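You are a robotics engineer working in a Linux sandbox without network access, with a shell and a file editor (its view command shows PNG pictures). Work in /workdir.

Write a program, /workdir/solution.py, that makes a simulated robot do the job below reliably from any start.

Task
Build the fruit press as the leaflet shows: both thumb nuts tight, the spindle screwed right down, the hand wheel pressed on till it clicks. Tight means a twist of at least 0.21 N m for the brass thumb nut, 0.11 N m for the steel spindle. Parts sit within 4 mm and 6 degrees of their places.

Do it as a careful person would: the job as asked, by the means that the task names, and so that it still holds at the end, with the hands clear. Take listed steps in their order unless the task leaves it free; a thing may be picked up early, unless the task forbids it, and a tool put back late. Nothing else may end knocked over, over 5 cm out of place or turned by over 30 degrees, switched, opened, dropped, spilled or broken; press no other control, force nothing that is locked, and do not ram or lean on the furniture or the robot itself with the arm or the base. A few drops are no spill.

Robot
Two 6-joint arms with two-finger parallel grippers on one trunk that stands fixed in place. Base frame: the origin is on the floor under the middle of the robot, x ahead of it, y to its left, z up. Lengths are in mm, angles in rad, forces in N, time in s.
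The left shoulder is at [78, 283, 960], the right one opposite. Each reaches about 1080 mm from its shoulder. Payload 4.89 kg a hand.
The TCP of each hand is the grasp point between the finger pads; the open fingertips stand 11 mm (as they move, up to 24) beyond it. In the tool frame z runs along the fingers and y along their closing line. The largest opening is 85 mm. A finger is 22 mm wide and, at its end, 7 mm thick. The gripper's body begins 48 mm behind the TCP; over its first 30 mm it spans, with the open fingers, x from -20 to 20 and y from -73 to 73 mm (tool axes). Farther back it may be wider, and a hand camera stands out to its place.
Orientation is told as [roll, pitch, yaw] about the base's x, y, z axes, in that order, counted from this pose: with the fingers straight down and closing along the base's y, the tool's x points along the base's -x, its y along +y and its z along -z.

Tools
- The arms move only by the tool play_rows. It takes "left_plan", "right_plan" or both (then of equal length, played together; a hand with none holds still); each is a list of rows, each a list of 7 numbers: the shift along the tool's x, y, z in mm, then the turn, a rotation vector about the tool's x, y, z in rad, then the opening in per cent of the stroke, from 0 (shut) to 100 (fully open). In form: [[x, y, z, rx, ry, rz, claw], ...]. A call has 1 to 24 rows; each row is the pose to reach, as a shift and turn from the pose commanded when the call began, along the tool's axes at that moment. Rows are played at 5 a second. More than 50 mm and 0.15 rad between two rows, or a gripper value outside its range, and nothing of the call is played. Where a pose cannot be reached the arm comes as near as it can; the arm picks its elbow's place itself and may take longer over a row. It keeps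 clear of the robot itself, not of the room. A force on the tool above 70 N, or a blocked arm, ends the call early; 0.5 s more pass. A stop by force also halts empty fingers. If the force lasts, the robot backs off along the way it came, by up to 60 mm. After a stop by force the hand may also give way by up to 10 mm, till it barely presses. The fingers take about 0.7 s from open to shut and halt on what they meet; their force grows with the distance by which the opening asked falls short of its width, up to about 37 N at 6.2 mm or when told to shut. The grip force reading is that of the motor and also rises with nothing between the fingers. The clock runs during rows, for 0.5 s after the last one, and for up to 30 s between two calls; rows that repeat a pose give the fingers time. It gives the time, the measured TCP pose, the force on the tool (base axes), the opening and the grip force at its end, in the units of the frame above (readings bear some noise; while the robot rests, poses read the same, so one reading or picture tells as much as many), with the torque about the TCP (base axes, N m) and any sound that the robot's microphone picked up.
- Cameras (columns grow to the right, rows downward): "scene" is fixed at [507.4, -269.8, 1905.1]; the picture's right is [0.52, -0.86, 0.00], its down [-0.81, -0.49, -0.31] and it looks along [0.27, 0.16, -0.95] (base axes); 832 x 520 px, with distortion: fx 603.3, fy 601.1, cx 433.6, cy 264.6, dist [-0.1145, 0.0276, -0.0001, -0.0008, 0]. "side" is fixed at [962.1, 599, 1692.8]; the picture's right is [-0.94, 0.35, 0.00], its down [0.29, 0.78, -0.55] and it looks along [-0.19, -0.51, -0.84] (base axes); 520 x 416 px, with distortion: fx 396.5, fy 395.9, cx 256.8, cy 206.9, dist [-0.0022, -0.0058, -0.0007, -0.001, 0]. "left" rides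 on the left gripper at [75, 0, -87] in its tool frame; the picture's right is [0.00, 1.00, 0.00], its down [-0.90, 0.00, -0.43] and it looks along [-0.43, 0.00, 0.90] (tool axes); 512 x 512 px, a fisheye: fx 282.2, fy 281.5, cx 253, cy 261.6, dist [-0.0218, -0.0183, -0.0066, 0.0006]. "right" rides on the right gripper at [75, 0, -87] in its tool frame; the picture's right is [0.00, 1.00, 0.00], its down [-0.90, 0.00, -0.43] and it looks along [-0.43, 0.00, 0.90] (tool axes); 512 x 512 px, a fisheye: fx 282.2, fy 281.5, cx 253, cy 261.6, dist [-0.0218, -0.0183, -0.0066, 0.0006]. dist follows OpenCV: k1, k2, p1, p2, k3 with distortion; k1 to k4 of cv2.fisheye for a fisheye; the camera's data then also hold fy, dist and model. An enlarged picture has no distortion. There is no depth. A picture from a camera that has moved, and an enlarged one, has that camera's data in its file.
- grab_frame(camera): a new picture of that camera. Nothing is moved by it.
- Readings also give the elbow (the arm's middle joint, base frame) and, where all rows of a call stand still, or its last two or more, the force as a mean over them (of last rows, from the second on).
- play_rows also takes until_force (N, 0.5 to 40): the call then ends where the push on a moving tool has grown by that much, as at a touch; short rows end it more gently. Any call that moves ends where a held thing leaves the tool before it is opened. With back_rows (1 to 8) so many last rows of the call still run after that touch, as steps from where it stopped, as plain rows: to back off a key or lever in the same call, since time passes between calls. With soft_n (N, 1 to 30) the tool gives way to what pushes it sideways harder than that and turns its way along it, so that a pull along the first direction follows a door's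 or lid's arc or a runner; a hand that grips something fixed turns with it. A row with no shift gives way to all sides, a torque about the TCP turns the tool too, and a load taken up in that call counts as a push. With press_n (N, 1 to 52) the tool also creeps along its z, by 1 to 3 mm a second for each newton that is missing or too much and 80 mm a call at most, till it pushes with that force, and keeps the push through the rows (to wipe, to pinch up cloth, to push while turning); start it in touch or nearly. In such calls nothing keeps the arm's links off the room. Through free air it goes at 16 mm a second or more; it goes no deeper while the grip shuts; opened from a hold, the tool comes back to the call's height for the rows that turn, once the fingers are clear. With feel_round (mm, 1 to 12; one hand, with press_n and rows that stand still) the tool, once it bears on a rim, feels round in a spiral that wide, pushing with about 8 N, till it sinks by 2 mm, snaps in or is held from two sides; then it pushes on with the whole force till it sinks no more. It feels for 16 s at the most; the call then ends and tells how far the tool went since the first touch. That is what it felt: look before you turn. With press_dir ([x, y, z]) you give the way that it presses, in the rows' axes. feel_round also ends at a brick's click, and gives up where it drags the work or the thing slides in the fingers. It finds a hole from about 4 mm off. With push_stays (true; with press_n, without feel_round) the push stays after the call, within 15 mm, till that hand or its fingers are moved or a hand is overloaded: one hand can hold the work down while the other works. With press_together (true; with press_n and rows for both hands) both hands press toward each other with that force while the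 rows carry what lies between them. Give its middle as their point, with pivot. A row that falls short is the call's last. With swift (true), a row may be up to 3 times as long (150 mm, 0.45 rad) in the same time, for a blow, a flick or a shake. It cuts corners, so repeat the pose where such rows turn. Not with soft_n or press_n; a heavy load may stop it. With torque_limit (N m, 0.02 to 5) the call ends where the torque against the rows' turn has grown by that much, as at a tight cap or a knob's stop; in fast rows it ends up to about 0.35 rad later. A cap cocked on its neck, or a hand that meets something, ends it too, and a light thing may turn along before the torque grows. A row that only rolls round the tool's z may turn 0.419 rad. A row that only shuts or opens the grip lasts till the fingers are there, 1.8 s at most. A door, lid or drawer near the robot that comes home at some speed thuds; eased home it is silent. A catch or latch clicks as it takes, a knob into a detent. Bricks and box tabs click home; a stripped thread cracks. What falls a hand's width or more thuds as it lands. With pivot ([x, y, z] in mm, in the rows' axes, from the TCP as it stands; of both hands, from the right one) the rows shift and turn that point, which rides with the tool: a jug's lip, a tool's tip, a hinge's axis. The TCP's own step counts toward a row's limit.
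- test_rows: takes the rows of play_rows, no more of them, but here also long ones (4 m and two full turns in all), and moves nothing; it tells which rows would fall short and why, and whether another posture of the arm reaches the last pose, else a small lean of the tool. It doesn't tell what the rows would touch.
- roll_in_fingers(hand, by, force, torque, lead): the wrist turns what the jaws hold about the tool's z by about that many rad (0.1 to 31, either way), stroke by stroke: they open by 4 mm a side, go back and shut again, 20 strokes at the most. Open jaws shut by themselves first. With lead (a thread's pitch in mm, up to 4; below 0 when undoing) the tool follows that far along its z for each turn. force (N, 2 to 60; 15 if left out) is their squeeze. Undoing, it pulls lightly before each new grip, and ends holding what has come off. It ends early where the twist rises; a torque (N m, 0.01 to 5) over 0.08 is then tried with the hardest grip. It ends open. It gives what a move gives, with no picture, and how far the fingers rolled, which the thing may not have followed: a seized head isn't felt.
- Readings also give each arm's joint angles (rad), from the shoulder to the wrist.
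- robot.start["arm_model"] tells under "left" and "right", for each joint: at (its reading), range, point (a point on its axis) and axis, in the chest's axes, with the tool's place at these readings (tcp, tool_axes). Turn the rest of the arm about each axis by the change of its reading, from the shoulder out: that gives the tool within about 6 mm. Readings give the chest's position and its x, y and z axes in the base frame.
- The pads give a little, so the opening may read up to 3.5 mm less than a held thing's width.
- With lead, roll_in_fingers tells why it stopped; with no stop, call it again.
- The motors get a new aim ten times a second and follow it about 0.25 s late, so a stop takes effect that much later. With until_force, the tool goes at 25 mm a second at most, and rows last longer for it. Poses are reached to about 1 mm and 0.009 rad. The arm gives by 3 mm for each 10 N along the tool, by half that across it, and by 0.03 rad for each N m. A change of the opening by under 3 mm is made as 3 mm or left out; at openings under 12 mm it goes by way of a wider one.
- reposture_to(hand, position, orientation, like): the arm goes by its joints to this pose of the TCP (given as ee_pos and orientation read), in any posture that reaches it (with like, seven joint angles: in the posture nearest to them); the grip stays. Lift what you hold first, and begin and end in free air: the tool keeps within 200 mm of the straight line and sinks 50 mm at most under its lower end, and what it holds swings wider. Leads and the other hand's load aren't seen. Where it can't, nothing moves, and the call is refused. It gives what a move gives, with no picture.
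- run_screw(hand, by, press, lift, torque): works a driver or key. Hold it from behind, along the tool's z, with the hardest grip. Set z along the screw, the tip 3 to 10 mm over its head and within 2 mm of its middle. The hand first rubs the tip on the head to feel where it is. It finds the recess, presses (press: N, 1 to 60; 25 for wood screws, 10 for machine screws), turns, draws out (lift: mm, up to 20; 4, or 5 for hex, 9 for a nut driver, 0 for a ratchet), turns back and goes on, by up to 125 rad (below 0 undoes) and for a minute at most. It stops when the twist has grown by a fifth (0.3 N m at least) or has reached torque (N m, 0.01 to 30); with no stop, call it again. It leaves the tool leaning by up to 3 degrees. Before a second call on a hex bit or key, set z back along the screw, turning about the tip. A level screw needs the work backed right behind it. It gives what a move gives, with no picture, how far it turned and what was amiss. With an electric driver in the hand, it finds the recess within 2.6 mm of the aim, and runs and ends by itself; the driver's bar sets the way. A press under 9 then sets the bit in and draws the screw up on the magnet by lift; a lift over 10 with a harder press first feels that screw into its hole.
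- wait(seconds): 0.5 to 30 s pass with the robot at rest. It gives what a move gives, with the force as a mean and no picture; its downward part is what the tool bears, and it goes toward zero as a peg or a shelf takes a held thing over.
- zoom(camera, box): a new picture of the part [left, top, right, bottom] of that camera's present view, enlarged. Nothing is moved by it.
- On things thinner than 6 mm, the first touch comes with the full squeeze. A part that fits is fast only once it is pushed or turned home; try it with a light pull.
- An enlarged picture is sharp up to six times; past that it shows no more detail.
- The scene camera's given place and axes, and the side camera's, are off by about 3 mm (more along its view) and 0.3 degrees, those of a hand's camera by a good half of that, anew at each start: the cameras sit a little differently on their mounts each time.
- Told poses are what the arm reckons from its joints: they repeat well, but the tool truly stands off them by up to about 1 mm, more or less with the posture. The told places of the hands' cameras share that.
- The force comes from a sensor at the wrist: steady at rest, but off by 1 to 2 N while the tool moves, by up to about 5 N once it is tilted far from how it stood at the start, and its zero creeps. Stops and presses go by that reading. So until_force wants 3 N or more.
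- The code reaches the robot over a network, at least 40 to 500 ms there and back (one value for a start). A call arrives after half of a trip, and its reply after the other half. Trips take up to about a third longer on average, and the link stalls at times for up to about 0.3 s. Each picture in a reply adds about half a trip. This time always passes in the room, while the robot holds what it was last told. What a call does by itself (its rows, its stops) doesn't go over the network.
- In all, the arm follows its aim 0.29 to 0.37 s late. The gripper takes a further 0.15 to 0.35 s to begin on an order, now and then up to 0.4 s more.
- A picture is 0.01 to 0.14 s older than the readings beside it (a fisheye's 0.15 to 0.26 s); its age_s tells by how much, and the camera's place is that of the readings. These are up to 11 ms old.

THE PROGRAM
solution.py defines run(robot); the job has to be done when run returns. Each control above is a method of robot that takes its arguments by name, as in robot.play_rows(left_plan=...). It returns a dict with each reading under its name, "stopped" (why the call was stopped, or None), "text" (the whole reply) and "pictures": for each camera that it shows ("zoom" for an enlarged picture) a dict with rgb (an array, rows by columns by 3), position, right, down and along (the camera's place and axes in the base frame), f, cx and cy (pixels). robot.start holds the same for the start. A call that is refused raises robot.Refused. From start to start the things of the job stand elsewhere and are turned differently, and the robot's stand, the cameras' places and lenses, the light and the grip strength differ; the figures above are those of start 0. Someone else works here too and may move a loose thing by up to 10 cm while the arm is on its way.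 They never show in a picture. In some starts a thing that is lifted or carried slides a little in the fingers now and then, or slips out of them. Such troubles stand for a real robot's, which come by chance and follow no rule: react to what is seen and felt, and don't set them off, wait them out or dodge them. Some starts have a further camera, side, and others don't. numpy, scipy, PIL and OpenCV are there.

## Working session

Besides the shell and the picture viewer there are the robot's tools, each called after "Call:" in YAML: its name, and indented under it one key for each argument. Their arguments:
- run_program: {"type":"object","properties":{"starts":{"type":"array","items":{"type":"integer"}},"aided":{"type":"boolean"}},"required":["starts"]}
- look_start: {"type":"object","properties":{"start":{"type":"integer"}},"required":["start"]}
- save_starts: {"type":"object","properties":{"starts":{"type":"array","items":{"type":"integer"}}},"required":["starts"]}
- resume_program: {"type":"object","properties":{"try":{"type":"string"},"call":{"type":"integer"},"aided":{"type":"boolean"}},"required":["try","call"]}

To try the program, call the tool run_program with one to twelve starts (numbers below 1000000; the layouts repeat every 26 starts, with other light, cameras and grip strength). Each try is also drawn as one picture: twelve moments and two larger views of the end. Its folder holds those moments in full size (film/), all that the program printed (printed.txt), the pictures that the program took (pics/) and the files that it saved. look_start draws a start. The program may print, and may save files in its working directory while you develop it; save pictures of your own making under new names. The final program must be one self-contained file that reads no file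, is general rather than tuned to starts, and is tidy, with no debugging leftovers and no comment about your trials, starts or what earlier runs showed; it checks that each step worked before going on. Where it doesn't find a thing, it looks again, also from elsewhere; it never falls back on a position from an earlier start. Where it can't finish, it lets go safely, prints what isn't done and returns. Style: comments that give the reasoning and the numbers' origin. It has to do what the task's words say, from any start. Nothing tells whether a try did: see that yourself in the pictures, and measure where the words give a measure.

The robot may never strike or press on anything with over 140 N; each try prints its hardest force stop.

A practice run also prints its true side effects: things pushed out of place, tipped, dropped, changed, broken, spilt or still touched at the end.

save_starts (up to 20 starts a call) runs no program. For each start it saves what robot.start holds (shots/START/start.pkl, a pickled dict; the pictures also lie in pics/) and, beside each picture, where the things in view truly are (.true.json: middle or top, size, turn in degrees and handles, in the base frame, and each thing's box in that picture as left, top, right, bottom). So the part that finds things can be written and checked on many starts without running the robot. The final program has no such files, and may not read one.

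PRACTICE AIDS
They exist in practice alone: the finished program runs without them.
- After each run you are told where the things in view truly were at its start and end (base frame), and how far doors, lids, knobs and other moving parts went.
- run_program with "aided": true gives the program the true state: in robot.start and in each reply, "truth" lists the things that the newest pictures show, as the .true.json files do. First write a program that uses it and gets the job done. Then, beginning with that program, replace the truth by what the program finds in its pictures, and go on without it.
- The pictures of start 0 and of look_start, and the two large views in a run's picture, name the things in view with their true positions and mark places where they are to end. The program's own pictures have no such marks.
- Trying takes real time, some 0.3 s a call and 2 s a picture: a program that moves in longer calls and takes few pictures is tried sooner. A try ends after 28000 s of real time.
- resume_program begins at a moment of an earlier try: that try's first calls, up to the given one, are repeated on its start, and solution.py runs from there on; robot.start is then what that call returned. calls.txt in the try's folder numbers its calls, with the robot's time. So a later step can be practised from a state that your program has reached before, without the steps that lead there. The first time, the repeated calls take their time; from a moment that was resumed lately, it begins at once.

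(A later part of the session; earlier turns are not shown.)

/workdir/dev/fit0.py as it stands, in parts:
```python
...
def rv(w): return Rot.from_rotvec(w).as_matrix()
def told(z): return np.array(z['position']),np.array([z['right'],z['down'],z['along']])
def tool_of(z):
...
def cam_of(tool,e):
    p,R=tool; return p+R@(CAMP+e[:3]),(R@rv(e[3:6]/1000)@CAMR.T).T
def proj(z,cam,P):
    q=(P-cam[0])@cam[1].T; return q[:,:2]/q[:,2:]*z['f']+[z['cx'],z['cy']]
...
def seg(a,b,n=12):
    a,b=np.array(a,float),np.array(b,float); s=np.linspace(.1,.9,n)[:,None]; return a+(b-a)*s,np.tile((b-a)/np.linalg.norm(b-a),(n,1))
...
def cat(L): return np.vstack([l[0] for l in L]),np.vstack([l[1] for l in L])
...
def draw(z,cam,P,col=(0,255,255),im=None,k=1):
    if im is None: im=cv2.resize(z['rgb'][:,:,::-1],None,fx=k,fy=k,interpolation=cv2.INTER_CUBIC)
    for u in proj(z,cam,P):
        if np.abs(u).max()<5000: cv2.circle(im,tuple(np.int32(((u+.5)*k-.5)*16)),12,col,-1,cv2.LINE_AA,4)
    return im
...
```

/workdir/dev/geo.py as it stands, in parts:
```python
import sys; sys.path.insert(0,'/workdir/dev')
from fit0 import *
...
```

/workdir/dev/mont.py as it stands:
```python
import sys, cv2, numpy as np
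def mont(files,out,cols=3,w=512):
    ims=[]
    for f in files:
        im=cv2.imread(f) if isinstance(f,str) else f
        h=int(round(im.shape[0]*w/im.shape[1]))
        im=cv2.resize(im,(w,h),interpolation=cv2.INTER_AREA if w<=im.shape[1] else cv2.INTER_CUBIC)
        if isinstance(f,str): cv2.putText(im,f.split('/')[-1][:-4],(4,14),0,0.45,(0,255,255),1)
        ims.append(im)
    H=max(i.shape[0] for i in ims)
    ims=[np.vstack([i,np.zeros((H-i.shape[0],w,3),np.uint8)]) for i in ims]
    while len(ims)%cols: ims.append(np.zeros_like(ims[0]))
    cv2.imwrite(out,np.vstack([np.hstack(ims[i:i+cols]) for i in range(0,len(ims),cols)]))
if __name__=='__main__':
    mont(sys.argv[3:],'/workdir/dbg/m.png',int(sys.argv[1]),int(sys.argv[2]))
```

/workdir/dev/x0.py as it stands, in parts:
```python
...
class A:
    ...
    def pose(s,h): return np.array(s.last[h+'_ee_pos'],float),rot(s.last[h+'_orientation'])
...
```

View /workdir/dbg/m.png

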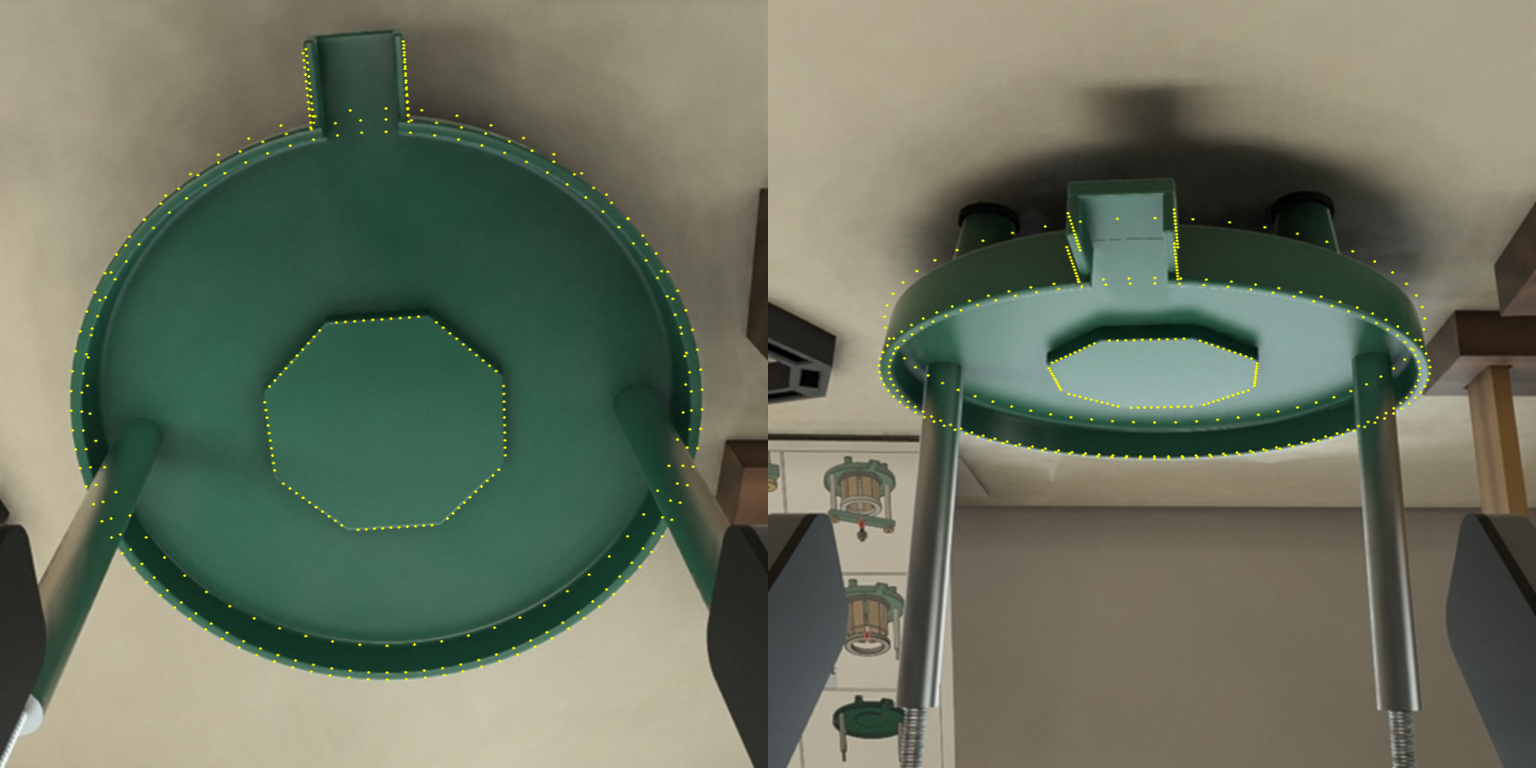

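Call:
run_program:
  starts: [0]
  aided: true

```text
start 0: the program ran to its end; ended at 90 s after 48 calls; force stops 0; side effects: none; picture: runs/007_start0/film.png
truly, at the start (base frame, mm): green press pan middle [779.0, -44.0, 839.0], turned -86.0 degrees; slotted basket ring middle [850.0, -259.0, 748.0], turned -68.0 degrees; oak stave middle [735.0, 236.0, 795.0], turned 4.0 degrees; oak stave middle [738.0, 194.0, 795.0], turned 4.0 degrees; oak stave middle [741.0, 152.0, 795.0], turned 4.0 degrees; oak stave middle [744.0, 110.0, 795.0], turned 4.0 degrees; oak stave middle [845.0, 238.0, 795.0], turned 0.0 degrees; oak stave middle [845.0, 196.0, 795.0], turned 0.0 degrees; oak stave middle [845.0, 154.0, 795.0], turned 0.0 degrees; oak stave middle [845.0, 112.0, 795.0], turned 0.0 degrees; steel top hoop middle [877.0, -456.0, 747.0], turned -59.0 degrees; press plate middle [703.0, -236.0, 792.0], turned -84.0 degrees; green cross bar middle [845.0, 354.0, 750.0], turned 39.0 degrees; brass thumb nut middle [647.0, -330.0, 747.0], turned -144.0 degrees; brass thumb nut middle [609.0, -187.0, 747.0], turned -73.0 degrees; steel spindle middle [723.0, -355.0, 779.0], turned -86.0 degrees
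truly, at the end (base frame, mm): green press pan middle [782.0, -51.0, 839.0], turned -87.0 degrees; slotted basket ring middle [850.0, -259.0, 748.0], turned -68.0 degrees; oak stave middle [735.0, 236.0, 795.0], turned 4.0 degrees; oak stave middle [738.0, 194.0, 795.0], turned 4.0 degrees; oak stave middle [741.0, 152.0, 795.0], turned 4.0 degrees; oak stave middle [744.0, 110.0, 795.0], turned 4.0 degrees; oak stave middle [845.0, 238.0, 795.0], turned 0.0 degrees; oak stave middle [845.0, 196.0, 795.0], turned 0.0 degrees; oak stave middle [845.0, 154.0, 795.0], turned 0.0 degrees; oak stave middle [845.0, 112.0, 795.0], turned 0.0 degrees; steel top hoop middle [877.0, -456.0, 747.0], turned -59.0 degrees; press plate middle [703.0, -236.0, 792.0], turned -84.0 degrees; green cross bar middle [845.0, 354.0, 750.0], turned 39.0 degrees; brass thumb nut middle [647.0, -330.0, 747.0], turned -144.0 degrees; brass thumb nut middle [609.0, -187.0, 747.0], turned -73.0 degrees; steel spindle middle [723.0, -355.0, 779.0], turned -86.0 degrees
```

```bash
cd /workdir; cp runs/007_start0/zooms.pkl dbg/grip.pkl; grep "773.5\|708.6 -463.1  900" runs/007_start0/log.txt | cut -c1-150|head -4; tail -10 runs/007_start0/log.txt | cut -c1-160; python3 - <<'E'
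import pickle,sys; sys.path.insert(0,'dev')
from mont import mont
import cv2, numpy as np
Z=pickle.load(open('dbg/grip.pkl','rb'))
ims=[]
for i,z in enumerate(Z):
    im=z['rgb'][:,:,::-1].copy()
    if im.shape[1]>600: im=im[:512,160:672].copy()
    im=(255*(im/255.)**0.7).astype(np.uint8)
    cv2.putText(im,f"{i} {z['name']} {z['f']:.0f}",(4,20),0,0.7,(0,255,255),2); ims.append(im)
mont(ims,'dbg/m.png',4,400)
E
```

```text
mv r [ 708.6 -463.1  900. ] err [-0.1 -0.3  0.8] [ 0.003 -0.002  0.002] F [0.5, -0.4, 0.4] [0.08, 0.08, 0.01] gap 42.4 0.1 34.6 []
mv r [ 708.6 -463.1  773.5] err [ 0.1 -0.1  0.1] [ 0.    -0.002  0.002] F [0.3, -0.3, 0.2] [0.04, 0.03, 0.01] gap 42.4 0.2 36.9 []
mv r [ 708.6 -463.1  773.5] err [ 0.1 -0.1  0.3] [ 0.    -0.002  0.002] F [0.2, -0.2, 0.5] [0.0, 0.03, 0.02] gap 24.8 36.3 39.0 []
mv r [ 708.6 -463.1  900. ] err [-0.2  0.1  0.7] [ 0.002 -0.002  0.002] F [0.4, 0.0, -1.2] [0.01, 0.04, 0.0] gap 24.8 36.5 41.8 []
mv r [ 789.2 -128.1  864.3] err [-0.3  0.4  0.3] [ 0.001  0.002 -0.003] F [3.2, 2.8, -0.3] [-0.02, -0.1, -0.01] gap 14.9 36.3 70.7 []
mv r [ 789.2 -128.1  867.3] err [-0.2  0.4 -2.7] [-0.     0.007 -0.003] F [0.2, 0.5, -10.7] [-0.02, 0.28, 0.03] gap 14.9 36.6 72.4 []
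mv r [ 789.2 -128.1  870.3] err [ 0.5  0.8 -4.7] [-0.004  0.009  0.   ] F [1.8, 4.3, -16.5] [-0.18, 0.15, -0.01] gap 14.9 36.8 74.2 []
mv r [ 789.2 -128.1  874.3] err [ 0.5  1.6 -5.8] [-0.017  0.009 -0.001] F [2.7, 4.0, -18.7] [-0.51, 0.41, 0.0] gap 14.9 37.0 75.9 []
mv r [ 789.2 -128.1  879.3] err [ 0.9  1.1 -7.1] [-0.029  0.01   0.001] F [2.4, 3.6, -21.3] [-0.92, 0.21, -0.03] gap 15.1 36.5 77.6 []
mv r [ 789.2 -128.1  889.3] err [ 0.2  1.  -1.7] [-0.033  0.006  0.001] F [2.7, 2.4, -22.8] [-1.07, 0.13, 0.08] gap 17.6 36.6 79.5 []
mv r [ 789.2 -128.1  904.3] err [ 0.3 -0.1 -2.1] [-0.035  0.004  0.002] F [2.6, 1.4, -24.1] [-1.12, 0.06, 0.1] gap 19.7 36.5 81.6 []
mv r [ 789.2 -128.1  864.3] err [ 1.  -5.7 11.2] [-0.006 -0.009 -0.013] F [3.0, -15.7, 0.9] [-0.3, 0.28, -0.06] gap 14.9 37.1 85.6 []
mv r [ 789.2 -128.1  864.3] err [ 0.9 -4.6 12.8] [-0.017 -0.01  -0.012] F [3.1, 0.0, -0.5] [-0.02, 0.18, 0.01] gap 42.4 0.0 89.0 []
mv r [ 728.7 -132.1  903.2] err [0.1 0.2 0.2] [-0.001 -0.002 -0.003] F [3.1, 0.1, -1.0] [-0.02, 0.13, -0.03] gap 42.4 0.0 90.3 []
```

View /workdir/dbg/m.png

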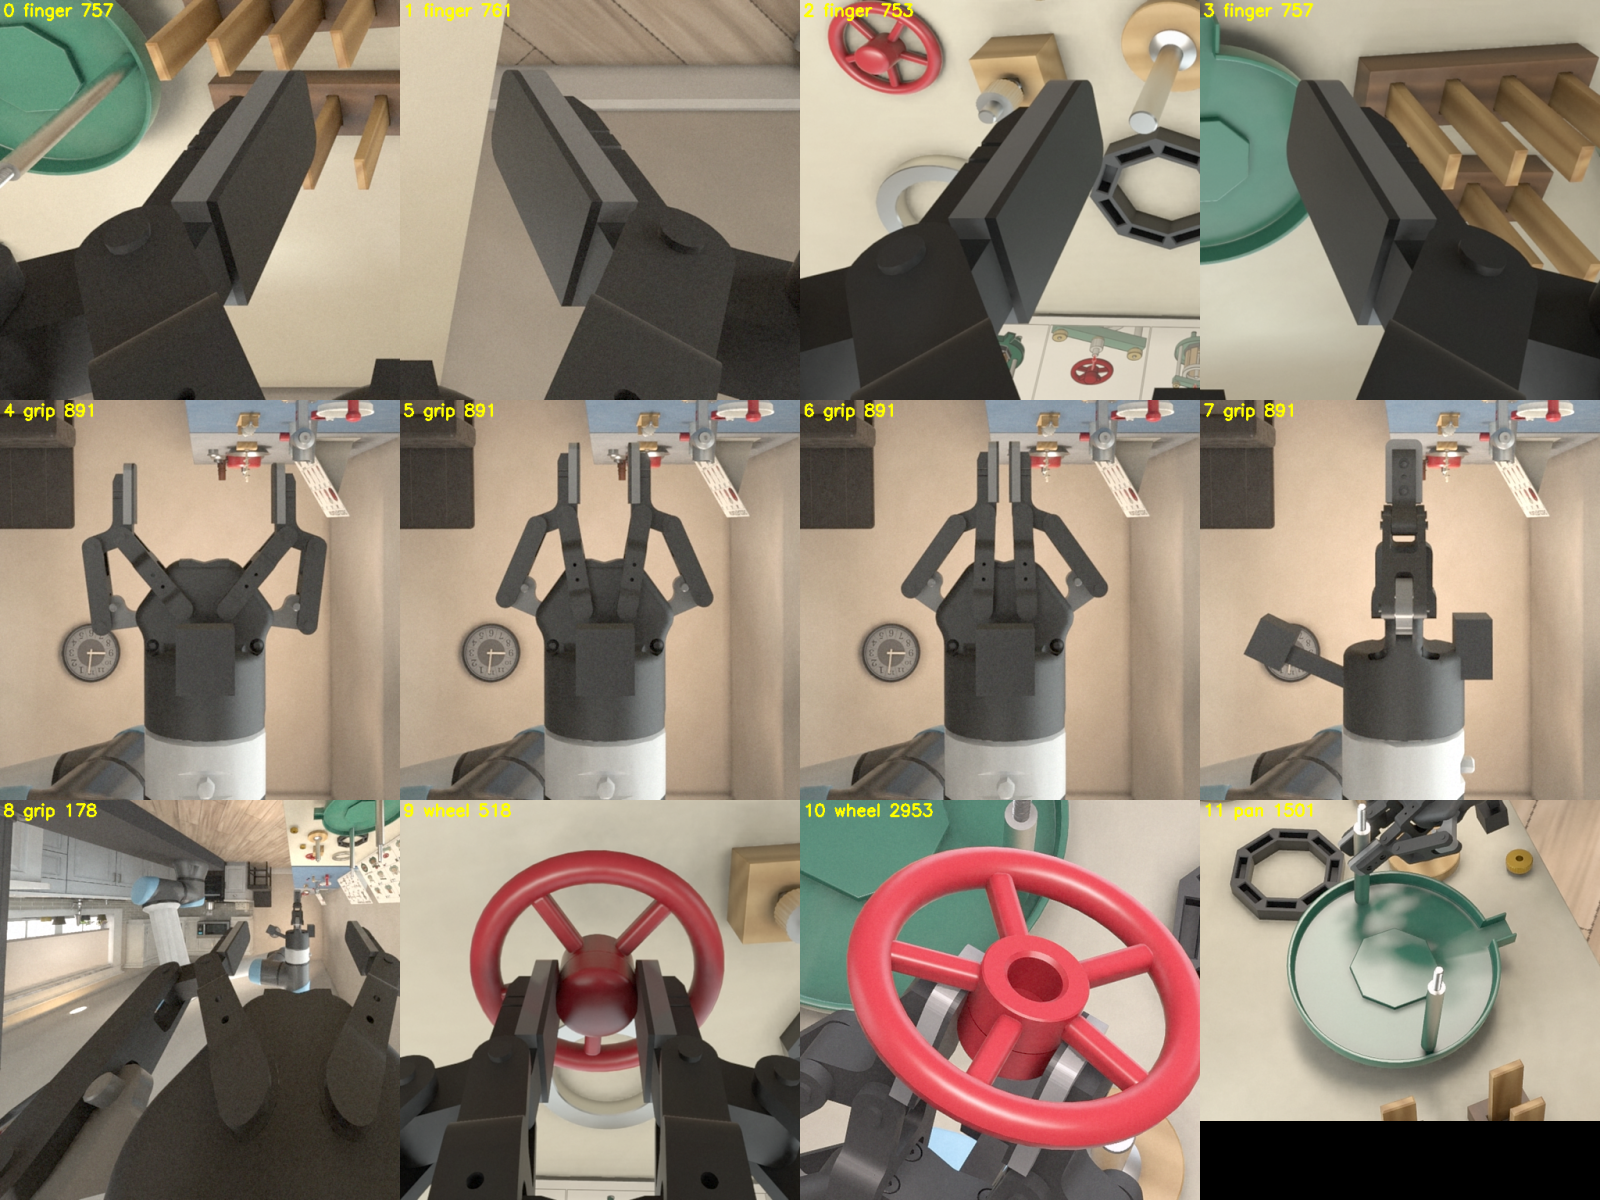

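```bash
cd /workdir
cat > /tmp/c.py <<'E'
import sys; sys.path.insert(0,'/workdir/dev')
from fit0 import *
Z=pickle.load(open('/workdir/dbg/grip.pkl','rb'))
ims=[]
for i in (4,5,6,7):
    z=Z[i]; k=2.4; a=np.arange(-100,100,1/k); b=np.arange(-170,35,1/k); A,B=np.meshgrid(a,b)
    P=np.stack([620+A,0*A-120,1000-B],-1); u=proj(z,told(z),P.reshape(-1,3)).reshape(*A.shape,2).astype('f')
    im=cv2.remap(z['rgb'][:,:,::-1],u[...,0],u[...,1],cv2.INTER_CUBIC); im=(255*(im/255.)**0.7).astype(np.uint8)
    for v in range(-160,35,20): y=int((v+170)*k); cv2.line(im,(0,y),(im.shape[1],y),(255,255,0),1); cv2.putText(im,str(v),(0,y),0,.4,(0,0,255),1)
    for v in range(-80,100,20): x=int((v+100)*k); cv2.line(im,(x,0),(x,im.shape[0]),(255,255,0),1); cv2.putText(im,str(v),(x,12),0,.4,(0,0,255),1)
    ims.append(im)
top=np.hstack(ims)
e=np.array([-0.86,1.48,0.9,-0.39,1.13,1.54])
ims=[]
for i,s in ((2,-1),(3,1)):
    z=Z[i]; cam=cam_of((np.zeros(3),np.eye(3)),e)
    def pad(x):
        g,o,t,r,w,rad=x
        L=[seg([w,s*g,r],[w,s*o,r]),seg([w,s*o,r],[w,s*o,t-rad]),seg([-w,s*g,r+3],[-w,s*g,t-rad]),seg([w-rad*.3,s*g,t-rad*.3],[w-rad*.3,s*o,t-rad*.3]),seg([w,s*g,r],[w,s*g,t-rad])]
        return cat(L)
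    x=np.array([42.65,50,11,-26.5,11,4.])
    ims.append(draw(z,cam,pad(x)[0],k=1.875))
cv2.imwrite('/workdir/dbg/m.png',np.vstack([top,np.hstack(ims)[100:800]]))
E
python3 /tmp/c.py
```

```text
(no output)
```

View /workdir/dbg/m.png

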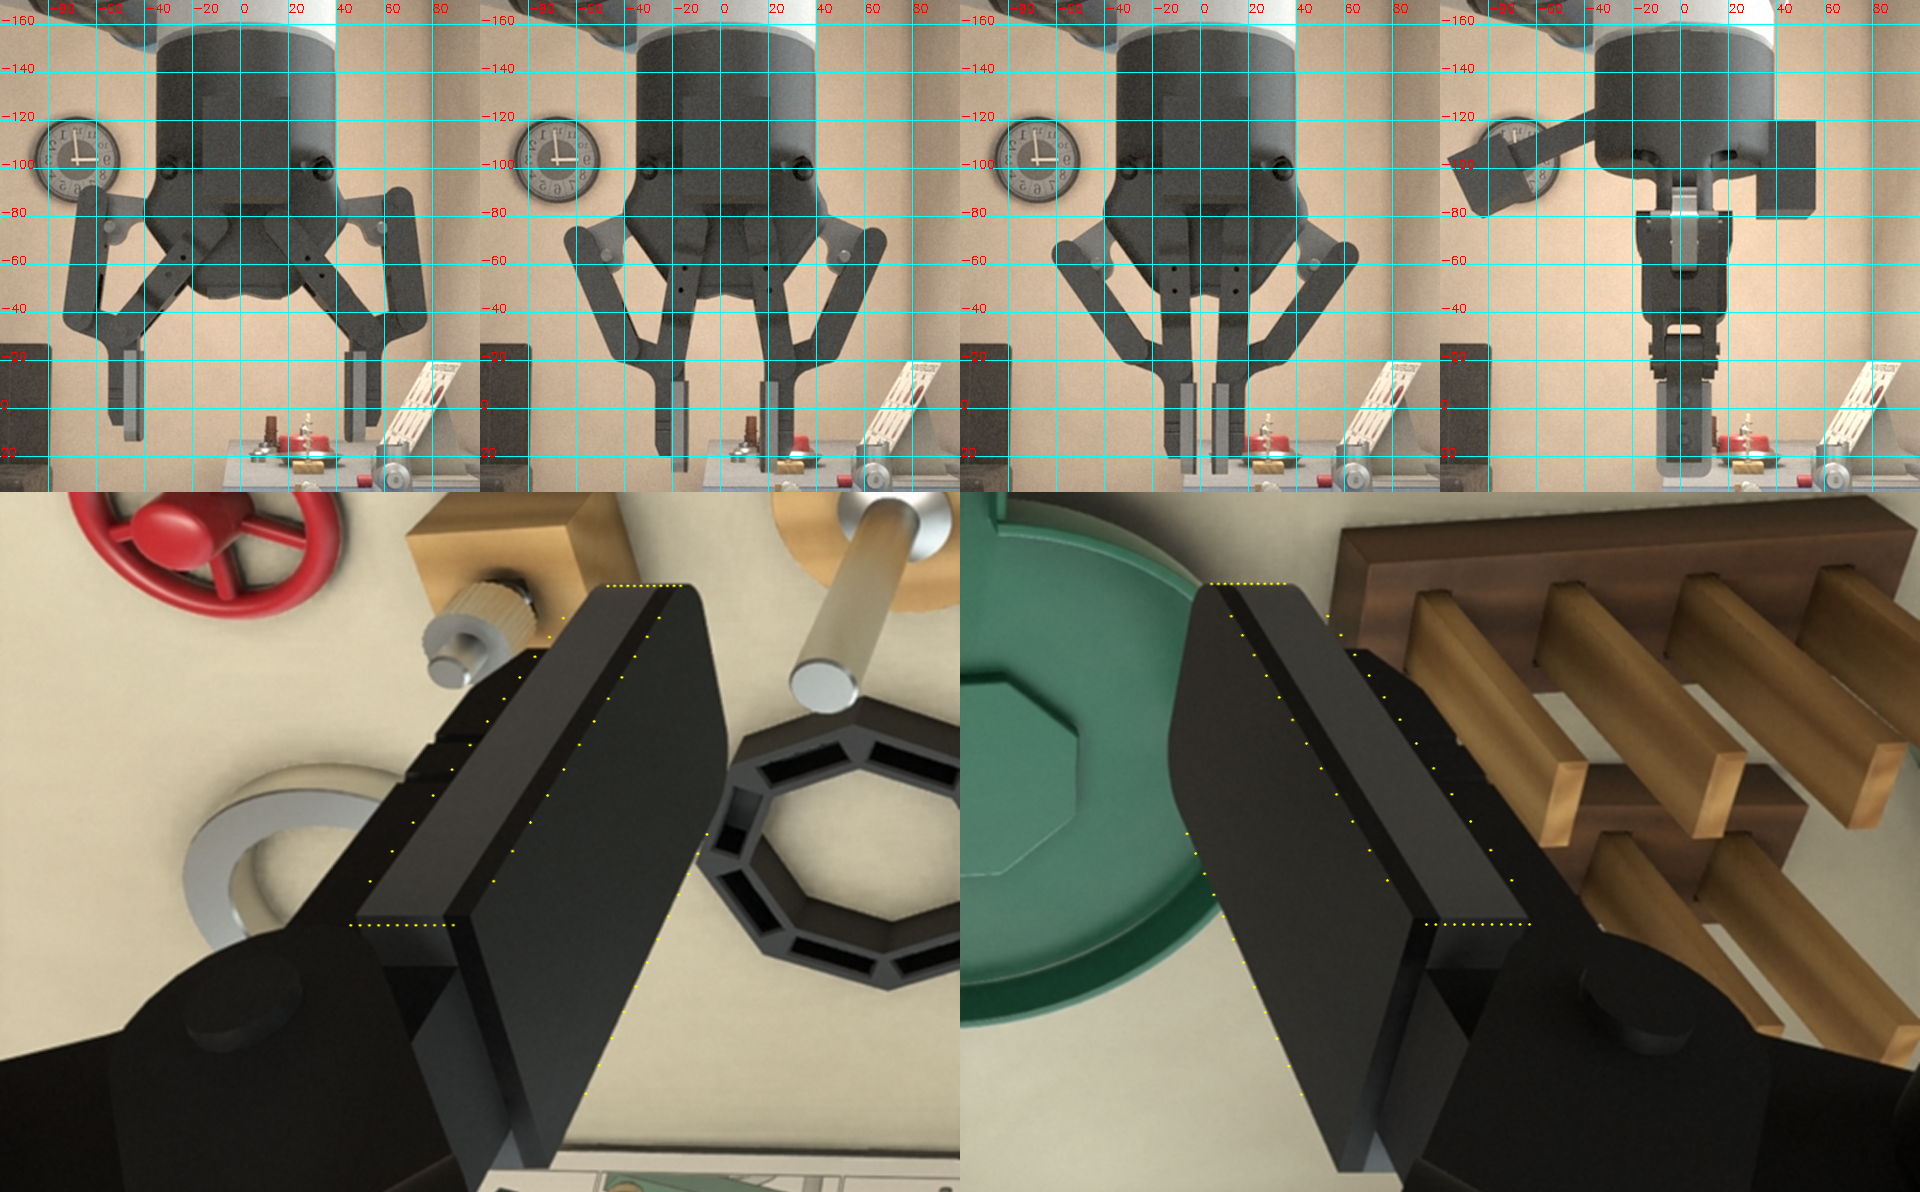

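```bash
cd /workdir
cat > /tmp/c.py <<'E'
import pickle, numpy as np, cv2
ims=[]
for s in (0,1,3,4,5,7,9,10,13,15,16,19):
    p=pickle.load(open(f'shots/{s}/start.pkl','rb'))['pictures']['scene']
    k=0.35; ys=np.arange(650,-800,-1/k); xs=np.arange(1400,480,-1/k); Y,X=np.meshgrid(ys,xs)
    q=(np.stack([X,Y,0*X+740],-1)-p['position'])@np.array([p['right'],p['down'],p['along']]).T
    u=cv2.projectPoints(q.reshape(-1,3),np.zeros(3),np.zeros(3),np.array([[p['f'],0,p['cx']],[0,p['fy'],p['cy']],[0,0,1]]),np.array(p['dist'],float))[0].reshape(*X.shape,2).astype('f')
    im=cv2.remap(p['rgb'][:,:,::-1],u[...,0],u[...,1],cv2.INTER_LINEAR)
    for x in range(500,1400,100): v=int((1400-x)*k); cv2.line(im,(0,v),(im.shape[1],v),(255,255,0),1) if x in(600,1000) else 0; cv2.putText(im,str(x),(0,v),0,.35,(0,0,255),1)
    for y in range(-800,650,200): v=int((650-y)*k); cv2.line(im,(v,0),(v,im.shape[0]),(255,255,0),1) if y in(0,-600,400) else 0; cv2.putText(im,str(y),(v,10),0,.35,(0,0,255),1)
    cv2.putText(im,str(s),(40,40),0,1,(0,255,255),2); ims.append(im)
cv2.imwrite('dbg/m.png',np.vstack([np.hstack(ims[i:i+3]) for i in range(0,12,3)]))
E
python3 /tmp/c.py
```

```text
(no output)
```

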